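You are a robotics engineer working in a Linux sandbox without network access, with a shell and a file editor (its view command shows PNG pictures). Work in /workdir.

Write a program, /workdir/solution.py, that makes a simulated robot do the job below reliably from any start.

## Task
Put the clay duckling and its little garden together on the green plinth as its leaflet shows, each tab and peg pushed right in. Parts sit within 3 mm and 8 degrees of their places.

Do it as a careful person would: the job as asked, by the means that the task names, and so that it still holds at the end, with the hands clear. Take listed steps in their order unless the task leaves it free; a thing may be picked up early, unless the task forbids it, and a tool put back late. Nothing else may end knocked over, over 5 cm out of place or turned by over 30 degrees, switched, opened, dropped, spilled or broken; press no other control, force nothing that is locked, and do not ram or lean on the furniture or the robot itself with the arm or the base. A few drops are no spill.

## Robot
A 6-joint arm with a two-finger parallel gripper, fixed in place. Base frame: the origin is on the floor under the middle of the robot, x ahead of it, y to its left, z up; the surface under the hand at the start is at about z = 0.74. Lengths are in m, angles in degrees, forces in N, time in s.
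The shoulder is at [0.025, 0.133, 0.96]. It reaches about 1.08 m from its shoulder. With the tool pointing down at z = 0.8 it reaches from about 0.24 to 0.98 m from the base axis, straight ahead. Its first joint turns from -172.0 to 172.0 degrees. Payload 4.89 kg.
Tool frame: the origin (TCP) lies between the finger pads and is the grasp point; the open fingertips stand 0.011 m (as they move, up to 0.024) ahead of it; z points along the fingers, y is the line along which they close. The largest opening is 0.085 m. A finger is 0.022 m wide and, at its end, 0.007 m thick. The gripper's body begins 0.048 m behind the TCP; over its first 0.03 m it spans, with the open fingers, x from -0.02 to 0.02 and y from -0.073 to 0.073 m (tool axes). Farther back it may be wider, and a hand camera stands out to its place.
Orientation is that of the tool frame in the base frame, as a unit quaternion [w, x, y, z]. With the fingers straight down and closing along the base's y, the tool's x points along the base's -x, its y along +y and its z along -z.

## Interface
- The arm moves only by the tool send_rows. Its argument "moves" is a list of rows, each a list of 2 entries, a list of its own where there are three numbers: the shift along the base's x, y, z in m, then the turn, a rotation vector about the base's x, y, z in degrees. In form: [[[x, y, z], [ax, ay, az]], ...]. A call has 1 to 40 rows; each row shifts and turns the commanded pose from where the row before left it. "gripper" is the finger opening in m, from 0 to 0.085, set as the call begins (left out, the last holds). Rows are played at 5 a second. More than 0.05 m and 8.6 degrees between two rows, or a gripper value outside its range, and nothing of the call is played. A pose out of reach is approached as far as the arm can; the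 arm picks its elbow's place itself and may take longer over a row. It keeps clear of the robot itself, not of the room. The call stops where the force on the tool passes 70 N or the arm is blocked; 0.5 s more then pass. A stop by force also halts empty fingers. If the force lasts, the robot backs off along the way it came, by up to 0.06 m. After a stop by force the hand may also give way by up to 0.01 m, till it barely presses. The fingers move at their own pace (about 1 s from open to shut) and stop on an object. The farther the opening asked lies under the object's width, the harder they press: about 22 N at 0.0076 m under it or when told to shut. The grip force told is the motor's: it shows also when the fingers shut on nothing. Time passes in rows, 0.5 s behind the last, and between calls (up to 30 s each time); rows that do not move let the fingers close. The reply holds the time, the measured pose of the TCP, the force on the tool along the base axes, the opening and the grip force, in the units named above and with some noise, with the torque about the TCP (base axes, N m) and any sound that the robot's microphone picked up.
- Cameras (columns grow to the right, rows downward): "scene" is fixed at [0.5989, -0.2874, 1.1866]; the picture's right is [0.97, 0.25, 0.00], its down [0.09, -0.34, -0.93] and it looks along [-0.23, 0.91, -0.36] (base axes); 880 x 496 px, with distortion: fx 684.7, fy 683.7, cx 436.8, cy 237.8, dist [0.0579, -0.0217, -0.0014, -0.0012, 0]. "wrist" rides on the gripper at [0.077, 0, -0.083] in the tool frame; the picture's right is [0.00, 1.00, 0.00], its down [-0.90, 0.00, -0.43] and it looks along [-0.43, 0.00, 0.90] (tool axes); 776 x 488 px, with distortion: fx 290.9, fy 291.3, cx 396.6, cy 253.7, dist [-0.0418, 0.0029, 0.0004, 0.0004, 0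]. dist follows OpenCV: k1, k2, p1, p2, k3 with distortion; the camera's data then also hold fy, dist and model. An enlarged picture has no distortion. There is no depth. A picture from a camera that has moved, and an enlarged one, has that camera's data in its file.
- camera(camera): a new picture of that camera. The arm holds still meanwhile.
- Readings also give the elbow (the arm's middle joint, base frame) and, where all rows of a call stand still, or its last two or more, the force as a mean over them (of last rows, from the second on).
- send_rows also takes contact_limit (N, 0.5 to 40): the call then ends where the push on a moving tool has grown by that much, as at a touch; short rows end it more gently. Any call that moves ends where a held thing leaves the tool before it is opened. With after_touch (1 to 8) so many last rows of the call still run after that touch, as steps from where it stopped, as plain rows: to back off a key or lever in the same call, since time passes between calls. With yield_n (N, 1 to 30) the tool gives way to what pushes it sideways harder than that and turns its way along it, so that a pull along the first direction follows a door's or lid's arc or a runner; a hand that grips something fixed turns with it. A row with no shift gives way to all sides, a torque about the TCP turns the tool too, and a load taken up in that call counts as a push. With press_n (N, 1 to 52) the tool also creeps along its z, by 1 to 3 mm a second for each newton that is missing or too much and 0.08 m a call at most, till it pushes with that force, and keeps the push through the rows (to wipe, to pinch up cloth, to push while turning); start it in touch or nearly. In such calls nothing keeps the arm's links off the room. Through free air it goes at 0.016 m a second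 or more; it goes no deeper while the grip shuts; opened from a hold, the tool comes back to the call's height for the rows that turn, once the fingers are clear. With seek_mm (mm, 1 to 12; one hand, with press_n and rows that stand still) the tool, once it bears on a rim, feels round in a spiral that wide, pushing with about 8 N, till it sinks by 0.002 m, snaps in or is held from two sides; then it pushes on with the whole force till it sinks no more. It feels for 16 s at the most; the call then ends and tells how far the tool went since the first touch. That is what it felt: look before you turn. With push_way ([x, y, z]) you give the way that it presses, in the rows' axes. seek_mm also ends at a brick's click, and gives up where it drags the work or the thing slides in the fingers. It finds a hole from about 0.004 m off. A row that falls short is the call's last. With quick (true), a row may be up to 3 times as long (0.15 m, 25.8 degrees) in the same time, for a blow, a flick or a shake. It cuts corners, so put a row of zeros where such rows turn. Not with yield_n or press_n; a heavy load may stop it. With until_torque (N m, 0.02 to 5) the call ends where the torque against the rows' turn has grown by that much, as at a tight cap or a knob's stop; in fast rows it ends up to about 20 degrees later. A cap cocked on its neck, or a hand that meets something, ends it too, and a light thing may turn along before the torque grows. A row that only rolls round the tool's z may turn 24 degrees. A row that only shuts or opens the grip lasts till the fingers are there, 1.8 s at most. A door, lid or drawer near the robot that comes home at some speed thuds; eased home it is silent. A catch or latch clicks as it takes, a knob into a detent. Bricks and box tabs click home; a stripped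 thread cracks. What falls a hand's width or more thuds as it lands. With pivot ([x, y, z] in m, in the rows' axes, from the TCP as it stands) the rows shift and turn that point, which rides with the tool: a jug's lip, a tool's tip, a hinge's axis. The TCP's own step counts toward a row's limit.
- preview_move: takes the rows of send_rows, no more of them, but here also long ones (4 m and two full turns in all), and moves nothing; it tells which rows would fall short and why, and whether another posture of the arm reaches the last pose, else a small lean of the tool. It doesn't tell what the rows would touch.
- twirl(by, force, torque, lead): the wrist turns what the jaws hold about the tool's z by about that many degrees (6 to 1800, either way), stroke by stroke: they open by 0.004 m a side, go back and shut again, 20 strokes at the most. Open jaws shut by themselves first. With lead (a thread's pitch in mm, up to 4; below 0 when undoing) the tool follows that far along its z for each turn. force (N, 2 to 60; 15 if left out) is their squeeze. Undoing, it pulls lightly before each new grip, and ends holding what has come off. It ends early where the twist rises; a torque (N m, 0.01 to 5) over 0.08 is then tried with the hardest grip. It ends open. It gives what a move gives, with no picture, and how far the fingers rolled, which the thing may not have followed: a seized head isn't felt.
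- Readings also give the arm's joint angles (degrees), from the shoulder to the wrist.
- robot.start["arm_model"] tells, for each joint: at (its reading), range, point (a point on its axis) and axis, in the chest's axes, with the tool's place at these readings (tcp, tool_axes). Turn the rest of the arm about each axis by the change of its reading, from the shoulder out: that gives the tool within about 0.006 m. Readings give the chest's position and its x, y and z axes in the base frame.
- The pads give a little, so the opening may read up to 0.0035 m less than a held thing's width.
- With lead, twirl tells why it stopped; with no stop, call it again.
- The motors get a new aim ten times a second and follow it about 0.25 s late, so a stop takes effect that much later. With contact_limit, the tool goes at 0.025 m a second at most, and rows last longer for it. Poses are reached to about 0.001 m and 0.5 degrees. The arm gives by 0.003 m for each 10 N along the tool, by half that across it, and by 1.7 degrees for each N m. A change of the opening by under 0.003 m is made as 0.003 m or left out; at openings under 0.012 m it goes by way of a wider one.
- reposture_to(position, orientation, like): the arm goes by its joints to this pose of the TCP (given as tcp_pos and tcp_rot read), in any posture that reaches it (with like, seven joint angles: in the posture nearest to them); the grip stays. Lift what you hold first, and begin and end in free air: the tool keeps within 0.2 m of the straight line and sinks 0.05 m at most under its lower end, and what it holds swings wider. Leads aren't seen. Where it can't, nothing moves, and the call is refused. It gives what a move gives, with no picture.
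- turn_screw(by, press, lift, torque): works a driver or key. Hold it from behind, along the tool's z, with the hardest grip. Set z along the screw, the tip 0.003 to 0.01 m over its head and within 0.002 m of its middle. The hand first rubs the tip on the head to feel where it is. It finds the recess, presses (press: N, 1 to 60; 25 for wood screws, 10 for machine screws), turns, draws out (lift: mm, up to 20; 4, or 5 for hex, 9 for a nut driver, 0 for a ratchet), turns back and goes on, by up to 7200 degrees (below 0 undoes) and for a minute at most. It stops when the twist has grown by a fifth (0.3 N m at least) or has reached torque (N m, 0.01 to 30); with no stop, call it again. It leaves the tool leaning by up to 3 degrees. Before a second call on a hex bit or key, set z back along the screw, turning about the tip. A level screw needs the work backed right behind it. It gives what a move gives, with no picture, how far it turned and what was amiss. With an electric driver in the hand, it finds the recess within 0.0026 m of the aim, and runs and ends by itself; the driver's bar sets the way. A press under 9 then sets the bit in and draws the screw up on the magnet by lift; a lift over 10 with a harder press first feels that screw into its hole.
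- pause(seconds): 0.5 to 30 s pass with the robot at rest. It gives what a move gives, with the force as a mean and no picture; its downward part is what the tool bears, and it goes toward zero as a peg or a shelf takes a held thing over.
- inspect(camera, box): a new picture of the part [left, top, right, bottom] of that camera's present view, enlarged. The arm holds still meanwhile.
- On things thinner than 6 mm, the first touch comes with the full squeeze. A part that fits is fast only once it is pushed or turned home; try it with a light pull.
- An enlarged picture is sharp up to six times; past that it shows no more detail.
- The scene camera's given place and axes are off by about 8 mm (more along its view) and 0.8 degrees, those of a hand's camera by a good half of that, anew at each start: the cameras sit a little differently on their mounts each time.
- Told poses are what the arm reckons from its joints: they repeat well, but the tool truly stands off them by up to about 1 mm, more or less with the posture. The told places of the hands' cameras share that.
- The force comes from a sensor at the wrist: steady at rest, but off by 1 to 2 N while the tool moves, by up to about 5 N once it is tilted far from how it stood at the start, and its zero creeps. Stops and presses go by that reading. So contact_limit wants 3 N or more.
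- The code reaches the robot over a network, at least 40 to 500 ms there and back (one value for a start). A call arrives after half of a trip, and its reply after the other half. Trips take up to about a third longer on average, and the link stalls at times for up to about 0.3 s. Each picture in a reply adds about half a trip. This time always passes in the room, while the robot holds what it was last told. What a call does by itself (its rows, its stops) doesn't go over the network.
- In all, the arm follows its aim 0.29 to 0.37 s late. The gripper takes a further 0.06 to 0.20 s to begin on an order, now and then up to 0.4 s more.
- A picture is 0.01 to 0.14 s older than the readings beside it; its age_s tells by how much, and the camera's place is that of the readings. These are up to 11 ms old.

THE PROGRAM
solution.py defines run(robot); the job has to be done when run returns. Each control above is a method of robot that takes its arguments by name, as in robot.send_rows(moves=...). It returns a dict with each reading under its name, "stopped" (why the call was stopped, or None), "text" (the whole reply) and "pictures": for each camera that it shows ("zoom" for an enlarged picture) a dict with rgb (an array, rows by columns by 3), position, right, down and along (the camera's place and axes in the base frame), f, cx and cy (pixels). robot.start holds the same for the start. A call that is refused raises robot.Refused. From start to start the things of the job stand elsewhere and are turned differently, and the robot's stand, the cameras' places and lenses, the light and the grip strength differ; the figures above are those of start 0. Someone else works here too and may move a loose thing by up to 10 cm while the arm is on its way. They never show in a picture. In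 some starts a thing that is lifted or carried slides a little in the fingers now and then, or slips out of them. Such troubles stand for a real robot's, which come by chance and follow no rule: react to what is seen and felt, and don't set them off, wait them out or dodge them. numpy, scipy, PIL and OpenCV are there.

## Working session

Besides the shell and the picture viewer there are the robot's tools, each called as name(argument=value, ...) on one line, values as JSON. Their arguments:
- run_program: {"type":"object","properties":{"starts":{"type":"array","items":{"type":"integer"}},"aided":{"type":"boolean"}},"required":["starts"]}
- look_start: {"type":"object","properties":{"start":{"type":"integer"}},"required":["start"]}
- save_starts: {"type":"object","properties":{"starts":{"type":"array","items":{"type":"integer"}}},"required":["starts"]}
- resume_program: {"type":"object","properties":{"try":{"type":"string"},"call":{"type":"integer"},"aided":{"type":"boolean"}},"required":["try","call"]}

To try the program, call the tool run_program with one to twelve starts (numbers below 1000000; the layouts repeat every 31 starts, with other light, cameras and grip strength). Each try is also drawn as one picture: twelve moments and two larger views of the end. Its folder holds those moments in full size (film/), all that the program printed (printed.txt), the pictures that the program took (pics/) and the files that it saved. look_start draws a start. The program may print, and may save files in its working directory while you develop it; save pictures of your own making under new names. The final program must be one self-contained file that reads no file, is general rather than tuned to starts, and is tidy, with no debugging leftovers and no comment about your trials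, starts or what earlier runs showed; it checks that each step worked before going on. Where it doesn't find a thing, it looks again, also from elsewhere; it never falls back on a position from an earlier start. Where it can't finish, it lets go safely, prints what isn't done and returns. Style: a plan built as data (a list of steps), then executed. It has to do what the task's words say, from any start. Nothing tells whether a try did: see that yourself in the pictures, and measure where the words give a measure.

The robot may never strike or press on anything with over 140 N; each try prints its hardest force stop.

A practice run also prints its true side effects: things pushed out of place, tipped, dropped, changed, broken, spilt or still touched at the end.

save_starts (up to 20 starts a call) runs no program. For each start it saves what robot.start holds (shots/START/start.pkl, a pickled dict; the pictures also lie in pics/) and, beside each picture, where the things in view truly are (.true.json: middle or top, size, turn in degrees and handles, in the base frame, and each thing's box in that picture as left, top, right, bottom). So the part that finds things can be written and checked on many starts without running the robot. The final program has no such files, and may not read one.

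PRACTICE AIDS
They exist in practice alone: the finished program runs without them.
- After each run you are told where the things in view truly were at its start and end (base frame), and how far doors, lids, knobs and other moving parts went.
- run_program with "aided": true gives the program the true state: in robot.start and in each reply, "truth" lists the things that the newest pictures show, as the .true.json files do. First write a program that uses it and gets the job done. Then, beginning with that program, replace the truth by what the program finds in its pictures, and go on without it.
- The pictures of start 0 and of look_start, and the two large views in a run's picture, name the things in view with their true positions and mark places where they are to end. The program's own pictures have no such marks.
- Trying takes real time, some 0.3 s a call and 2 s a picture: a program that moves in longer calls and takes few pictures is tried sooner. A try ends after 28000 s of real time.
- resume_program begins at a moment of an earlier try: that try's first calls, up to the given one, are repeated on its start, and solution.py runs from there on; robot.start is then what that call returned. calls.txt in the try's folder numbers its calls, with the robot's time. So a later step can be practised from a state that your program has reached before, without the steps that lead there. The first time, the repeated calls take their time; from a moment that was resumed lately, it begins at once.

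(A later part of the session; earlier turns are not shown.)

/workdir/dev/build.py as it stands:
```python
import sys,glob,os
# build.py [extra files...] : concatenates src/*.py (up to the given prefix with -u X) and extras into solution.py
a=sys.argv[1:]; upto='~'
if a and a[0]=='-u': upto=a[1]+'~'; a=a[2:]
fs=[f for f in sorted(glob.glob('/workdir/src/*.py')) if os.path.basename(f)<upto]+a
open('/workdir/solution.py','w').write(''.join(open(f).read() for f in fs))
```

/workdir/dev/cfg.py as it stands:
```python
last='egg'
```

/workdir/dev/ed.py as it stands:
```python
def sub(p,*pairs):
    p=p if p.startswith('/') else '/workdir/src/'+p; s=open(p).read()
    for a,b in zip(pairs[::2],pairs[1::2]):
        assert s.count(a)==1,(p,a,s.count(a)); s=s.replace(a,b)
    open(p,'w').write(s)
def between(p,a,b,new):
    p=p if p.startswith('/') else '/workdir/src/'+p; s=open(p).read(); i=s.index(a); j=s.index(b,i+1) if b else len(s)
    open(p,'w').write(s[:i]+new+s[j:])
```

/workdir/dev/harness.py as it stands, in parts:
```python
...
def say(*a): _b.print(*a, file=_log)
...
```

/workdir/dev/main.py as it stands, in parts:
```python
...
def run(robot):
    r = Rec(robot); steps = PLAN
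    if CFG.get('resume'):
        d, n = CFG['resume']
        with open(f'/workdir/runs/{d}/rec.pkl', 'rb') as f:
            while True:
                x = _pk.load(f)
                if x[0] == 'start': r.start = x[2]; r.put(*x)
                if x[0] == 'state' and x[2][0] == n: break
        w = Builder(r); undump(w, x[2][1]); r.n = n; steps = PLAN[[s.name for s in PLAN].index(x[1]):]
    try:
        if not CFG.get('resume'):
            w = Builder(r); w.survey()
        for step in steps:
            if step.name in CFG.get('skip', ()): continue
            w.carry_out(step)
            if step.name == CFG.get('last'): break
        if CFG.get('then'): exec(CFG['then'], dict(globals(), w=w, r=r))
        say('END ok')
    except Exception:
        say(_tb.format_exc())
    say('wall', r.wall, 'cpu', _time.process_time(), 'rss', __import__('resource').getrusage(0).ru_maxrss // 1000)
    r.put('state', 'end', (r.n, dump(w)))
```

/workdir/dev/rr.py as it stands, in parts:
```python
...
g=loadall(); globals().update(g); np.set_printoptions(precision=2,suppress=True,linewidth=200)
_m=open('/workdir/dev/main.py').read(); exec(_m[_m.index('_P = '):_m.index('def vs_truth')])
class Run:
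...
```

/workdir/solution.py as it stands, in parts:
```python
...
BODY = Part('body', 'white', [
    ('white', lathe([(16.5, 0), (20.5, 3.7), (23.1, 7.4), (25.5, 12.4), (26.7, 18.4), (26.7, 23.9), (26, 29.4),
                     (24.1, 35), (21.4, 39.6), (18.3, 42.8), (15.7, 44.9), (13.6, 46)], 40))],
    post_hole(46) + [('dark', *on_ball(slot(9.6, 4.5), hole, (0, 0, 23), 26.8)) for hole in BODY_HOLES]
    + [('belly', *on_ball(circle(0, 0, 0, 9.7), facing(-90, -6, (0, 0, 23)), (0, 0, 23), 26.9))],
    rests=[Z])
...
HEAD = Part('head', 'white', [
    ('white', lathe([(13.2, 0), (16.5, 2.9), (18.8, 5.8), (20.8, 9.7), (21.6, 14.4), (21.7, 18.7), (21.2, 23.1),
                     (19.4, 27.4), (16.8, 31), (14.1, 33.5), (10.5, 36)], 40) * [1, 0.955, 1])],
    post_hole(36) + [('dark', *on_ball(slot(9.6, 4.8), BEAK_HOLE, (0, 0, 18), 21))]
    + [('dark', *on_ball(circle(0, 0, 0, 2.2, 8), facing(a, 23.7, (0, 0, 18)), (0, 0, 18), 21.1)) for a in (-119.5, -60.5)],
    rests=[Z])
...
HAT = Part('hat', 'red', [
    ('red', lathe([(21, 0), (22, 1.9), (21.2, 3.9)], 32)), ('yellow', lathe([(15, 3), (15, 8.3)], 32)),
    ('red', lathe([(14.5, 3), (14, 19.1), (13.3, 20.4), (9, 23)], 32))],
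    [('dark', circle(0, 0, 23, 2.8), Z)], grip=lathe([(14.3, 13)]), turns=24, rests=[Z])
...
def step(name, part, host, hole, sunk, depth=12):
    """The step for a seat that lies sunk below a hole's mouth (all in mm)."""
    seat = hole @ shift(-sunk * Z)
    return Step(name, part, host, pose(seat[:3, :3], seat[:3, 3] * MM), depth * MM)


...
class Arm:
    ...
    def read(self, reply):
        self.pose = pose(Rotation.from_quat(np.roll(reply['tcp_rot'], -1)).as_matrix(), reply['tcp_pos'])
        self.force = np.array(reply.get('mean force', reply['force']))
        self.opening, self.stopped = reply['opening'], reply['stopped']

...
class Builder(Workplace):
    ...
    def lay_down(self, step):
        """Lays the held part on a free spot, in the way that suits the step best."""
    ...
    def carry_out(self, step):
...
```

```bash
cd /workdir && python3 - <<'E'
exec(open('/workdir/dev/ed.py').read())
sub('/workdir/dev/main.py',"""            w.carry_out(step)
""","""            try: w.carry_out(step)
            except Setback as e:
                say('GAVE UP', step.name, e)
                if step.part in (BODY, HEAD, HAT): raise
                if w.held is not None: w.lay_down(step)
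""")
E
echo "" > dev/cfg.py; python3 dev/build.py dev/harness.py dev/main.py; python3 -c "import ast;ast.parse(open('solution.py').read())"
```

```text
(no output)
```

run_program(starts=[0,1,3,5,9,12], aided=true)

```text
start 0: the program ran to its end; ended at 1665 s after 843 calls; force stops 0; side effects: duck hat is still touched; picture: runs/013_start0/film.png
truly, at the start (base frame, m): green plinth middle [0.46, 0.582, 0.802], turned -44.0 degrees; duckling foot middle [0.161, 0.567, 0.748], turned 44.0 degrees; duckling foot middle [0.363, 0.532, 0.748], turned -175.0 degrees; clay toadstool middle [0.495, 0.694, 0.762], turned -17.0 degrees; clay tulip middle [0.455, 0.853, 0.747], turned -157.0 degrees; egg ornament middle [0.435, 0.768, 0.76], turned -144.0 degrees; duckling body middle [0.363, 0.427, 0.763], turned -88.0 degrees; duckling wing middle [0.218, 0.555, 0.746], turned -28.0 degrees; duckling wing middle [0.376, 0.829, 0.746], turned 129.0 degrees; duckling tail middle [0.295, 0.747, 0.746], turned 77.0 degrees; bow collar middle [0.687, 0.46, 0.745], turned 59.0 degrees; duckling head middle [0.529, 0.471, 0.758], turned 77.0 degrees; duckling beak middle [0.587, 0.537, 0.745], turned 45.0 degrees; duckling hat middle [0.591, 0.345, 0.751], turned -173.0 degrees; hat bobble middle [0.569, 0.629, 0.752], turned -154.0 degrees; carousel bunny middle [0.623, 0.237, 0.786], turned -45.0 degrees
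truly, at the end (base frame, m): green plinth middle [0.463, 0.586, 0.802], turned -45.0 degrees; duckling foot middle [0.456, 0.553, 0.762], turned -29.0 degrees; duckling foot middle [0.43, 0.578, 0.762], turned -61.0 degrees; clay toadstool middle [0.402, 0.604, 0.773], turned 131.0 degrees; clay tulip middle [0.534, 0.575, 0.778], turned -112.0 degrees; egg ornament middle [0.482, 0.525, 0.77], turned -100.0 degrees; duckling body middle [0.47, 0.593, 0.785], turned -47.0 degrees; duckling wing middle [0.261, 0.436, 0.746], turned -94.0 degrees; duckling wing middle [0.383, 0.22, 0.746], turned 25.0 degrees; duckling tail middle [0.402, 0.358, 0.746], turned -118.0 degrees; bow collar middle [0.469, 0.591, 0.813], turned -45.0 degrees; duckling head middle [0.47, 0.593, 0.836], turned -45.0 degrees; duckling beak middle [0.45, 0.573, 0.836], turned -45.0 degrees; duckling hat middle [0.47, 0.593, 0.882], turned 0.0 degrees; hat bobble middle [0.569, 0.629, 0.752], turned -154.0 degrees; duckling leaflet middle [0.684, 0.701, 0.873], turned -45.0 degrees

start 1: the program ran to its end; ended at 1858 s after 984 calls; force stops 0; side effects: duck hat is still touched; picture: runs/013_start1/film.png
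truly, at the start (base frame, m): green plinth middle [0.453, -0.554, 0.802], turned -136.0 degrees; duckling foot middle [0.543, -0.453, 0.748], turned -61.0 degrees; duckling foot middle [0.301, -0.431, 0.748], turned -35.0 degrees; clay toadstool middle [0.78, -0.313, 0.762], turned -23.0 degrees; clay tulip middle [0.415, -0.382, 0.747], turned -38.0 degrees; egg ornament middle [0.849, -0.433, 0.76], turned 83.0 degrees; duckling body middle [0.605, -0.576, 0.763], turned 134.0 degrees; duckling wing middle [0.659, -0.209, 0.746], turned -144.0 degrees; duckling wing middle [0.479, -0.27, 0.746], turned -100.0 degrees; duckling tail middle [0.348, -0.451, 0.746], turned 142.0 degrees; bow collar middle [0.484, -0.704, 0.745], turned -36.0 degrees; duckling head middle [0.415, -0.755, 0.758], turned 147.0 degrees; duckling beak middle [0.849, -0.511, 0.745], turned 89.0 degrees; duckling hat middle [0.317, -0.612, 0.751], turned 149.0 degrees; hat bobble middle [0.67, -0.599, 0.752], turned 23.0 degrees; carousel bunny middle [0.202, -0.729, 0.786], turned -135.0 degrees
truly, at the end (base frame, m): green plinth middle [0.458, -0.559, 0.802], turned -136.0 degrees; duckling foot middle [0.426, -0.55, 0.762], turned -120.0 degrees; duckling foot middle [0.18, -0.474, 0.748], turned 17.0 degrees; clay toadstool middle [0.478, -0.498, 0.773], turned -14.0 degrees; clay tulip middle [0.445, -0.629, 0.778], turned -131.0 degrees; egg ornament middle [0.397, -0.575, 0.77], turned 113.0 degrees; duckling body middle [0.465, -0.565, 0.785], turned -136.0 degrees; duckling wing middle [0.409, -0.589, 0.77], turned -61.0 degrees; duckling wing middle [0.32, -0.347, 0.746], turned -58.0 degrees; duckling tail middle [0.484, -0.586, 0.802], turned 43.0 degrees; bow collar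 middle [0.463, -0.564, 0.813], turned -136.0 degrees; duckling head middle [0.465, -0.566, 0.836], turned -136.0 degrees; duckling beak middle [0.444, -0.545, 0.835], turned -135.0 degrees; duckling hat middle [0.465, -0.565, 0.883], turned 169.0 degrees; hat bobble middle [0.67, -0.599, 0.752], turned 23.0 degrees; slotted drying block middle [0.638, -0.369, 0.75], turned -135.0 degrees

start 3: the program ran to its end; ended at 1390 s after 724 calls; force stops 0; side effects: duck hat is still touched; picture: runs/013_start3/film.png
truly, at the start (base frame, m): green plinth middle [0.45, 0.634, 0.802], turned -45.0 degrees; duckling foot middle [0.116, 0.72, 0.748], turned -148.0 degrees; duckling foot middle [0.207, 0.865, 0.748], turned 82.0 degrees; clay toadstool middle [0.168, 0.596, 0.762], turned 68.0 degrees; clay tulip middle [0.413, 0.738, 0.747], turned -98.0 degrees; egg ornament middle [0.547, 0.567, 0.76], turned 53.0 degrees; duckling body middle [0.572, 0.488, 0.763], turned 44.0 degrees; duckling wing middle [0.366, 0.48, 0.747], turned -114.0 degrees; duckling wing middle [0.23, 0.517, 0.746], turned -152.0 degrees; duckling tail middle [0.286, 0.598, 0.746], turned 89.0 degrees; bow collar middle [0.283, 0.436, 0.745], turned -73.0 degrees; duckling head middle [0.492, 0.461, 0.758], turned -168.0 degrees; duckling beak middle [0.361, 0.698, 0.745], turned 142.0 degrees; duckling hat middle [0.504, 0.73, 0.751], turned -10.0 degrees; hat bobble middle [0.314, 0.965, 0.752], turned -26.0 degrees; carousel bunny middle [0.623, 0.308, 0.786], turned -45.0 degrees
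truly, at the end (base frame, m): green plinth middle [0.45, 0.634, 0.802], turned -45.0 degrees; duckling foot middle [0.443, 0.602, 0.762], turned -29.0 degrees; duckling foot middle [0.418, 0.627, 0.762], turned -61.0 degrees; clay toadstool middle [0.39, 0.653, 0.773], turned -150.0 degrees; clay tulip middle [0.521, 0.623, 0.778], turned -145.0 degrees; egg ornament middle [0.468, 0.574, 0.77], turned -73.0 degrees; duckling body middle [0.457, 0.642, 0.785], turned -45.0 degrees; duckling wing middle [0.479, 0.618, 0.801], turned 45.0 degrees; duckling wing middle [0.34, 0.674, 0.746], turned -41.0 degrees; duckling tail middle [0.477, 0.661, 0.802], turned 135.0 degrees; bow collar middle [0.456, 0.64, 0.813], turned -45.0 degrees; duckling head middle [0.458, 0.642, 0.836], turned -46.0 degrees; duckling beak middle [0.362, 0.7, 0.745], turned 129.0 degrees; duckling hat middle [0.457, 0.642, 0.882], turned -92.0 degrees; hat bobble middle [0.314, 0.965, 0.752], turned -26.0 degrees; duckling leaflet middle [0.625, 0.833, 0.873], turned -45.0 degrees

start 5: the program ran to its end; ended at 1632 s after 846 calls; force stops 0; side effects: duck hat is still touched; picture: runs/013_start5/film.png
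truly, at the start (base frame, m): green plinth middle [0.524, 0.571, 0.802], turned -46.0 degrees; duckling foot middle [0.328, 0.504, 0.748], turned -137.0 degrees; duckling foot middle [0.403, 0.567, 0.748], turned 150.0 degrees; clay toadstool middle [0.285, 0.548, 0.762], turned -13.0 degrees; clay tulip middle [0.551, 0.688, 0.747], turned -162.0 degrees; egg ornament middle [0.136, 0.671, 0.76], turned 19.0 degrees; duckling body middle [0.38, 0.438, 0.763], turned 52.0 degrees; duckling wing middle [0.123, 0.697, 0.747], turned 118.0 degrees; duckling wing middle [0.403, 0.916, 0.747], turned 37.0 degrees; duckling tail middle [0.563, 0.366, 0.746], turned 37.0 degrees; bow collar middle [0.489, 0.461, 0.745], turned -108.0 degrees; duckling head middle [0.701, 0.546, 0.758], turned -78.0 degrees; duckling beak middle [0.215, 0.678, 0.745], turned 39.0 degrees; duckling hat middle [0.728, 0.401, 0.751], turned -102.0 degrees; hat bobble middle [0.66, 0.472, 0.752], turned -164.0 degrees
truly, at the end (base frame, m): green plinth middle [0.53, 0.577, 0.802], turned -45.0 degrees; duckling foot middle [0.522, 0.544, 0.762], turned -29.0 degrees; duckling foot middle [0.497, 0.569, 0.762], turned -61.0 degrees; clay toadstool middle [0.469, 0.595, 0.773], turned -40.0 degrees; clay tulip middle [0.6, 0.566, 0.778], turned 180.0 degrees; egg ornament middle [0.548, 0.516, 0.77], turned 72.0 degrees; duckling body middle [0.537, 0.584, 0.785], turned -46.0 degrees; duckling wing middle [0.123, 0.697, 0.747], turned 118.0 degrees; duckling wing middle [0.403, 0.916, 0.747], turned 37.0 degrees; duckling tail middle [0.557, 0.603, 0.802], turned 134.0 degrees; bow collar middle [0.535, 0.582, 0.813], turned -45.0 degrees; duckling head middle [0.537, 0.584, 0.836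], turned -45.0 degrees; duckling beak middle [0.515, 0.563, 0.834], turned -46.0 degrees; duckling hat middle [0.532, 0.579, 0.883], turned 88.0 degrees; hat bobble middle [0.66, 0.472, 0.752], turned -164.0 degrees; duckling leaflet middle [0.704, 0.746, 0.873], turned -45.0 degrees

start 9: the program ran to its end; ended at 2319 s after 1075 calls; force stops 0; side effects: duck hat is still touched; picture: runs/013_start9/film.png
truly, at the start (base frame, m): green plinth middle [0.454, 0.565, 0.802], turned -44.0 degrees; duckling foot middle [0.26, 0.763, 0.748], turned -51.0 degrees; duckling foot middle [0.514, 0.672, 0.748], turned -117.0 degrees; clay toadstool middle [0.222, 0.804, 0.762], turned 83.0 degrees; clay tulip middle [0.469, 0.727, 0.747], turned -101.0 degrees; egg ornament middle [0.436, 0.67, 0.751], turned -116.0 degrees; duckling body middle [0.527, 0.359, 0.763], turned 167.0 degrees; duckling wing middle [0.5, 0.709, 0.746], turned -41.0 degrees; duckling wing middle [0.386, 0.48, 0.747], turned -174.0 degrees; duckling tail middle [0.309, 0.364, 0.746], turned -80.0 degrees; bow collar middle [0.589, 0.536, 0.745], turned 134.0 degrees; duckling head middle [0.621, 0.442, 0.758], turned -128.0 degrees; duckling beak middle [0.235, 0.696, 0.745], turned -146.0 degrees; duckling hat middle [0.559, 0.62, 0.751], turned 117.0 degrees; hat bobble middle [0.385, 0.865, 0.752], turned -150.0 degrees; carousel bunny middle [0.623, 0.237, 0.786], turned -45.0 degrees
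truly, at the end (base frame, m): green plinth middle [0.457, 0.569, 0.802], turned -43.0 degrees; duckling foot middle [0.425, 0.56, 0.762], turned -59.0 degrees; duckling foot middle [0.451, 0.536, 0.762], turned -27.0 degrees; clay toadstool middle [0.396, 0.585, 0.773], turned -124.0 degrees; clay tulip middle [0.528, 0.56, 0.778], turned -92.0 degrees; egg ornament middle [0.478, 0.508, 0.77], turned 120.0 degrees; duckling body middle [0.465, 0.576, 0.785], turned -43.0 degrees; duckling wing middle [0.488, 0.554, 0.801], turned 47.0 degrees; duckling wing middle [0.441, 0.598, 0.801], turned -134.0 degrees; duckling tail middle [0.484, 0.596, 0.802], turned 137.0 degrees; bow collar middle [0.462, 0.574, 0.813], turned -43.0 degrees; duckling head middle [0.464, 0.576, 0.836], turned -43.0 degrees; duckling beak middle [0.447, 0.558, 0.836], turned -43.0 degrees; duckling hat middle [0.451, 0.561, 0.884], turned -168.0 degrees; hat bobble middle [0.385, 0.865, 0.752], turned -150.0 degrees; duckling leaflet middle [0.633, 0.746, 0.873], turned -45.0 degrees

start 12: the program ran to its end; ended at 1657 s after 878 calls; force stops 0; side effects: duck hat is still touched; picture: runs/013_start12/film.png
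truly, at the start (base frame, m): green plinth middle [0.472, 0.559, 0.802], turned 117.0 degrees; duckling foot middle [0.29, 0.908, 0.748], turned 156.0 degrees; duckling foot middle [0.283, 0.5, 0.748], turned 108.0 degrees; clay toadstool middle [0.559, 0.758, 0.762], turned 88.0 degrees; clay tulip middle [0.143, 0.732, 0.747], turned -109.0 degrees; egg ornament middle [0.513, 0.706, 0.76], turned 39.0 degrees; duckling body middle [0.728, 0.461, 0.763], turned -120.0 degrees; duckling wing middle [0.331, 0.867, 0.747], turned 63.0 degrees; duckling wing middle [0.565, 0.654, 0.746], turned -61.0 degrees; duckling tail middle [0.238, 0.842, 0.746], turned 9.0 degrees; bow collar middle [0.602, 0.398, 0.745], turned 119.0 degrees; duckling head middle [0.63, 0.695, 0.758], turned -34.0 degrees; duckling beak middle [0.651, 0.601, 0.745], turned -84.0 degrees; duckling hat middle [0.457, 0.369, 0.751], turned 58.0 degrees; hat bobble middle [0.397, 0.933, 0.752], turned -110.0 degrees; slotted drying block middle [0.334, 0.744, 0.75], turned -45.0 degrees
truly, at the end (base frame, m): green plinth middle [0.449, 0.543, 0.802], turned 111.0 degrees; duckling foot middle [0.469, 0.57, 0.762], turned 127.0 degrees; duckling foot middle [0.482, 0.537, 0.762], turned 95.0 degrees; clay toadstool middle [0.497, 0.502, 0.773], turned 65.0 degrees; clay tulip middle [0.389, 0.582, 0.778], turned 30.0 degrees; egg ornament middle [0.457, 0.606, 0.77], turned 123.0 degrees; duckling body middle [0.44, 0.539, 0.785], turned 111.0 degrees; duckling wing middle [0.331, 0.867, 0.747], turned 63.0 degrees; duckling wing middle [0.275, 0.456, 0.746], turned 85.0 degrees; duckling tail middle [0.414, 0.529, 0.802], turned -69.0 degrees; bow collar middle [0.442, 0.54, 0.813],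 turned 111.0 degrees; duckling head middle [0.439, 0.539, 0.836], turned 111.0 degrees; duckling beak middle [0.467, 0.55, 0.835], turned 111.0 degrees; duckling hat middle [0.44, 0.54, 0.882], turned 141.0 degrees; hat bobble middle [0.397, 0.933, 0.752], turned -110.0 degrees; slotted drying block middle [0.334, 0.744, 0.75], turned -45.0 degrees
```

View /workdir/runs/013_start9/film.png

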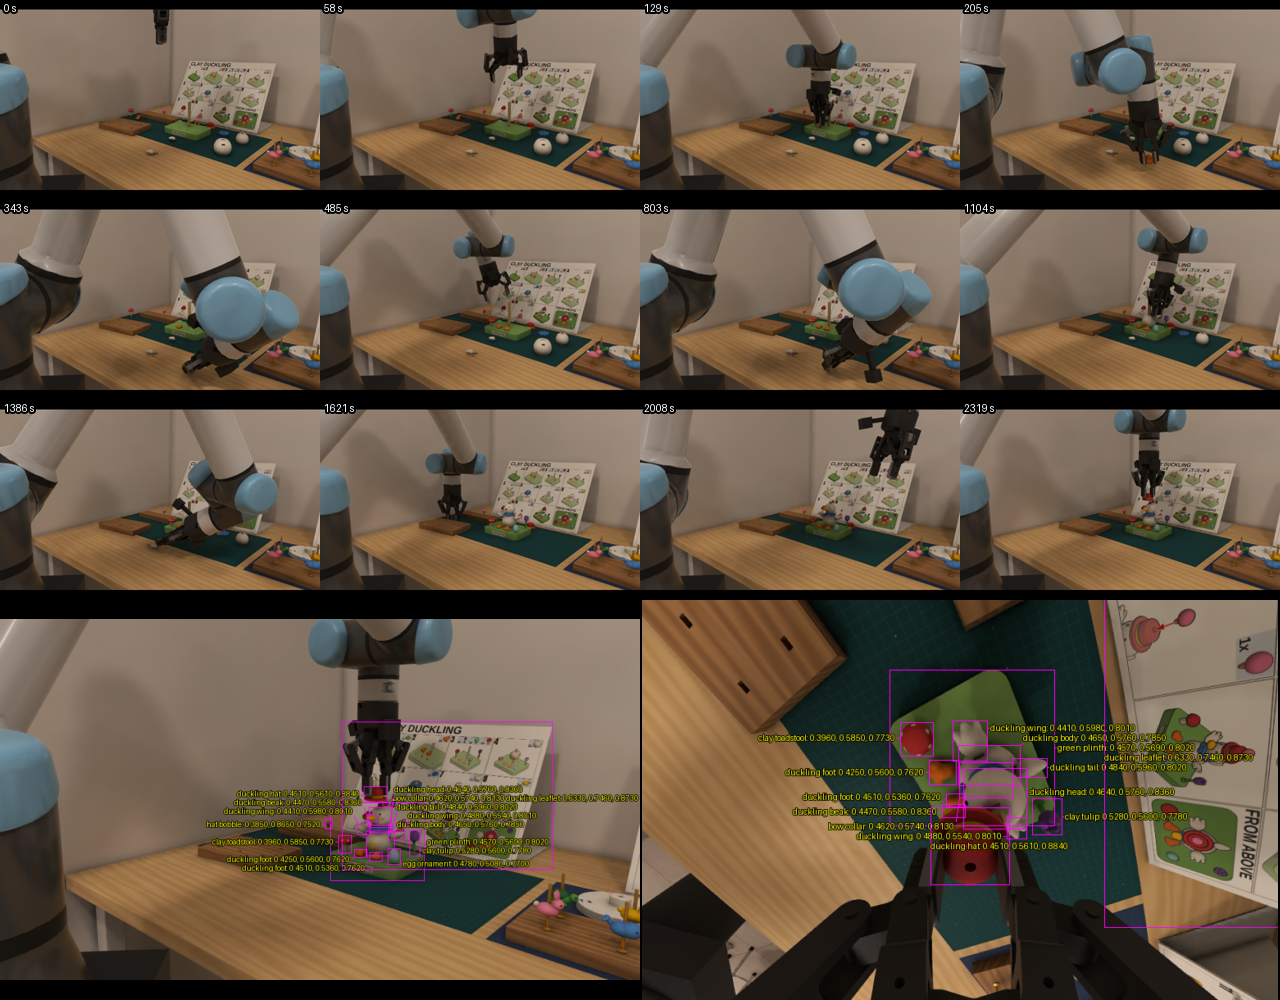

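```bash
cd /workdir; for s in 0 1 3 5 9 12; do echo "--- $s"; grep -E "PRINT|GAVE|wall|STOPPED|Error|Setback" runs/013_start$s/log.txt | cut -c1-200 | uniq -c; done
```

```text
--- 0
      5 PRINT tail: the tail cannot be gripped
      1 GAVE UP tail the tail could not be set in
      1 PRINT right wing: the wing has turned in the fingers
      3 PRINT right wing: the fingers missed the wing
      1 GAVE UP right wing the right wing could not be set in
      6 PRINT left wing: the wing does not go in
      1 GAVE UP left wing the left wing could not be set in
      1 PRINT hat: the plinth has been moved
      5 PRINT hat: the hat does not go in
      1 GAVE UP hat the hat could not be set in
      1     raise Setback(f'the {step.name} could not be set in')
      1 <run_path>.Setback: the hat could not be set in
      1 wall {'inspect': 386.2350883483887, 'send_rows': 2775.6140723228455} cpu 207.029326228 rss 497
--- 1
      5 PRINT left foot: the fingers met something beside the foot
      1 GAVE UP left foot the left foot could not be set in
      1 #110 t281 play (0.0s) STOPPED stopped in row 23: the held thing left the tool; the commanded pose is now the measured one
      1 PRINT right foot: the arm was stopped: stopped in row 23: the held thing left the tool; the commanded pose is now the measured one
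      1 PRINT right foot: the foot has turned in the fingers
      3 PRINT tail: the fingers met something beside the tail
      3 PRINT tail: the tail does not sit right
      1 GAVE UP tail the tail could not be set in
      1 PRINT right wing: the fingers missed the wing
      1 #619 t1196 play (0.0s) STOPPED stopped in row 2: the held thing left the tool; the commanded pose is now the measured one
      1 PRINT right wing: the arm was stopped: stopped in row 2: the held thing left the tool; the commanded pose is now the measured one
      1 #672 t1312 play (0.0s) STOPPED stopped in row 7: the held thing left the tool; the commanded pose is now the measured one
      1 PRINT right wing: the arm was stopped: stopped in row 7: the held thing left the tool; the commanded pose is now the measured one
      1 GAVE UP right wing the right wing could not be set in
      6 PRINT left wing: the wing cannot be gripped
      1 GAVE UP left wing the left wing could not be set in
      1 PRINT hat: the plinth has been moved
      5 PRINT hat: the hat does not go in
      1 GAVE UP hat the hat could not be set in
      1     raise Setback(f'the {step.name} could not be set in')
      1 <run_path>.Setback: the hat could not be set in
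      1 wall {'inspect': 393.5015332698822, 'send_rows': 3169.256247520447} cpu 320.383194975 rss 515
--- 3
      1 PRINT left wing: the fingers missed the wing
      1 #451 t890 play (0.0s) STOPPED stopped in row 5: the held thing left the tool; the commanded pose is now the measured one
      1 PRINT left wing: the arm was stopped: stopped in row 5: the held thing left the tool; the commanded pose is now the measured one
      1 #481 t967 play (0.0s) STOPPED stopped in row 19: the held thing left the tool; the commanded pose is now the measured one
      1 PRINT left wing: the arm was stopped: stopped in row 19: the held thing left the tool; the commanded pose is now the measured one
      3 PRINT left wing: the wing cannot be gripped
      1 GAVE UP left wing the left wing could not be set in
      6 PRINT beak: the beak cannot be gripped
      1 GAVE UP beak the beak could not be set in
      6 PRINT hat: the hat does not go in
      1 GAVE UP hat the hat could not be set in
      1     raise Setback(f'the {step.name} could not be set in')
      1 <run_path>.Setback: the hat could not be set in
      1 wall {'inspect': 304.6105897426605, 'send_rows': 2450.7996940612793} cpu 220.099705319 rss 465
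--- 5
      1 PRINT right foot: the foot has turned in the fingers
      6 PRINT right wing: the wing cannot be gripped
      1 GAVE UP right wing the right wing could not be set in
      6 PRINT left wing: the wing cannot be gripped
      1 GAVE UP left wing the left wing could not be set in
      4 PRINT beak: the beak does not go in
      6 PRINT hat: the hat does not go in
      1 GAVE UP hat the hat could not be set in
      1     raise Setback(f'the {step.name} could not be set in')
      1 <run_path>.Setback: the hat could not be set in
      1 wall {'inspect': 375.0484127998352, 'send_rows': 2797.8104741573334} cpu 223.238471082 rss 469
--- 9
      2 PRINT right foot: the foot has turned in the fingers
      1 PRINT right wing: the wing does not sit right
      4 PRINT right wing: the fingers missed the wing
      1 GAVE UP right wing the right wing could not be set in
      1 PRINT left wing: the fingers missed the wing
      1 PRINT beak: the beak does not go in
      1 PRINT beak: the beak does not sit right
      3 PRINT beak: no beak is to be seen
      1 GAVE UP beak the beak could not be set in
      1 #971 t2122 play (0.0s) STOPPED stopped in row 2: the force on the tool changed by as much as was asked; the commanded pose now lies on the row's line, as far along as the tool got
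      1 PRINT hat: the hat does not go in
      1 #987 t2147 play (0.0s) STOPPED stopped in row 8: the force on the tool changed by as much as was asked; the commanded pose now lies on the row's line, as far along as the tool got
      1 PRINT hat: the plinth has been moved
      4 PRINT hat: the hat does not go in
      1 GAVE UP hat the hat could not be set in
      1     raise Setback(f'the {step.name} could not be set in')
      1 <run_path>.Setback: the hat could not be set in
      1 wall {'inspect': 474.87728810310364, 'send_rows': 4089.7004194259644} cpu 502.515128698 rss 688
--- 12
      1 PRINT tail: the tail does not sit right
      1 PRINT tail: the tail has been moved
      1 PRINT tail: the plinth has been moved
      2 PRINT tail: the tail does not sit right
      1 PRINT tail: the tail has been moved
      1 GAVE UP tail the tail could not be set in
      1 PRINT right wing: the fingers missed the wing
      4 PRINT right wing: the wing cannot be gripped
      1 GAVE UP right wing the right wing could not be set in
      6 PRINT left wing: the wing cannot be gripped
      1 GAVE UP left wing the left wing could not be set in
      1 PRINT hat: the plinth has been moved
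      5 PRINT hat: the hat does not go in
      1 GAVE UP hat the hat could not be set in
      1     raise Setback(f'the {step.name} could not be set in')
      1 <run_path>.Setback: the hat could not be set in
      1 wall {'inspect': 347.43494057655334, 'send_rows': 2860.0999779701233} cpu 253.500866202 rss 529
```

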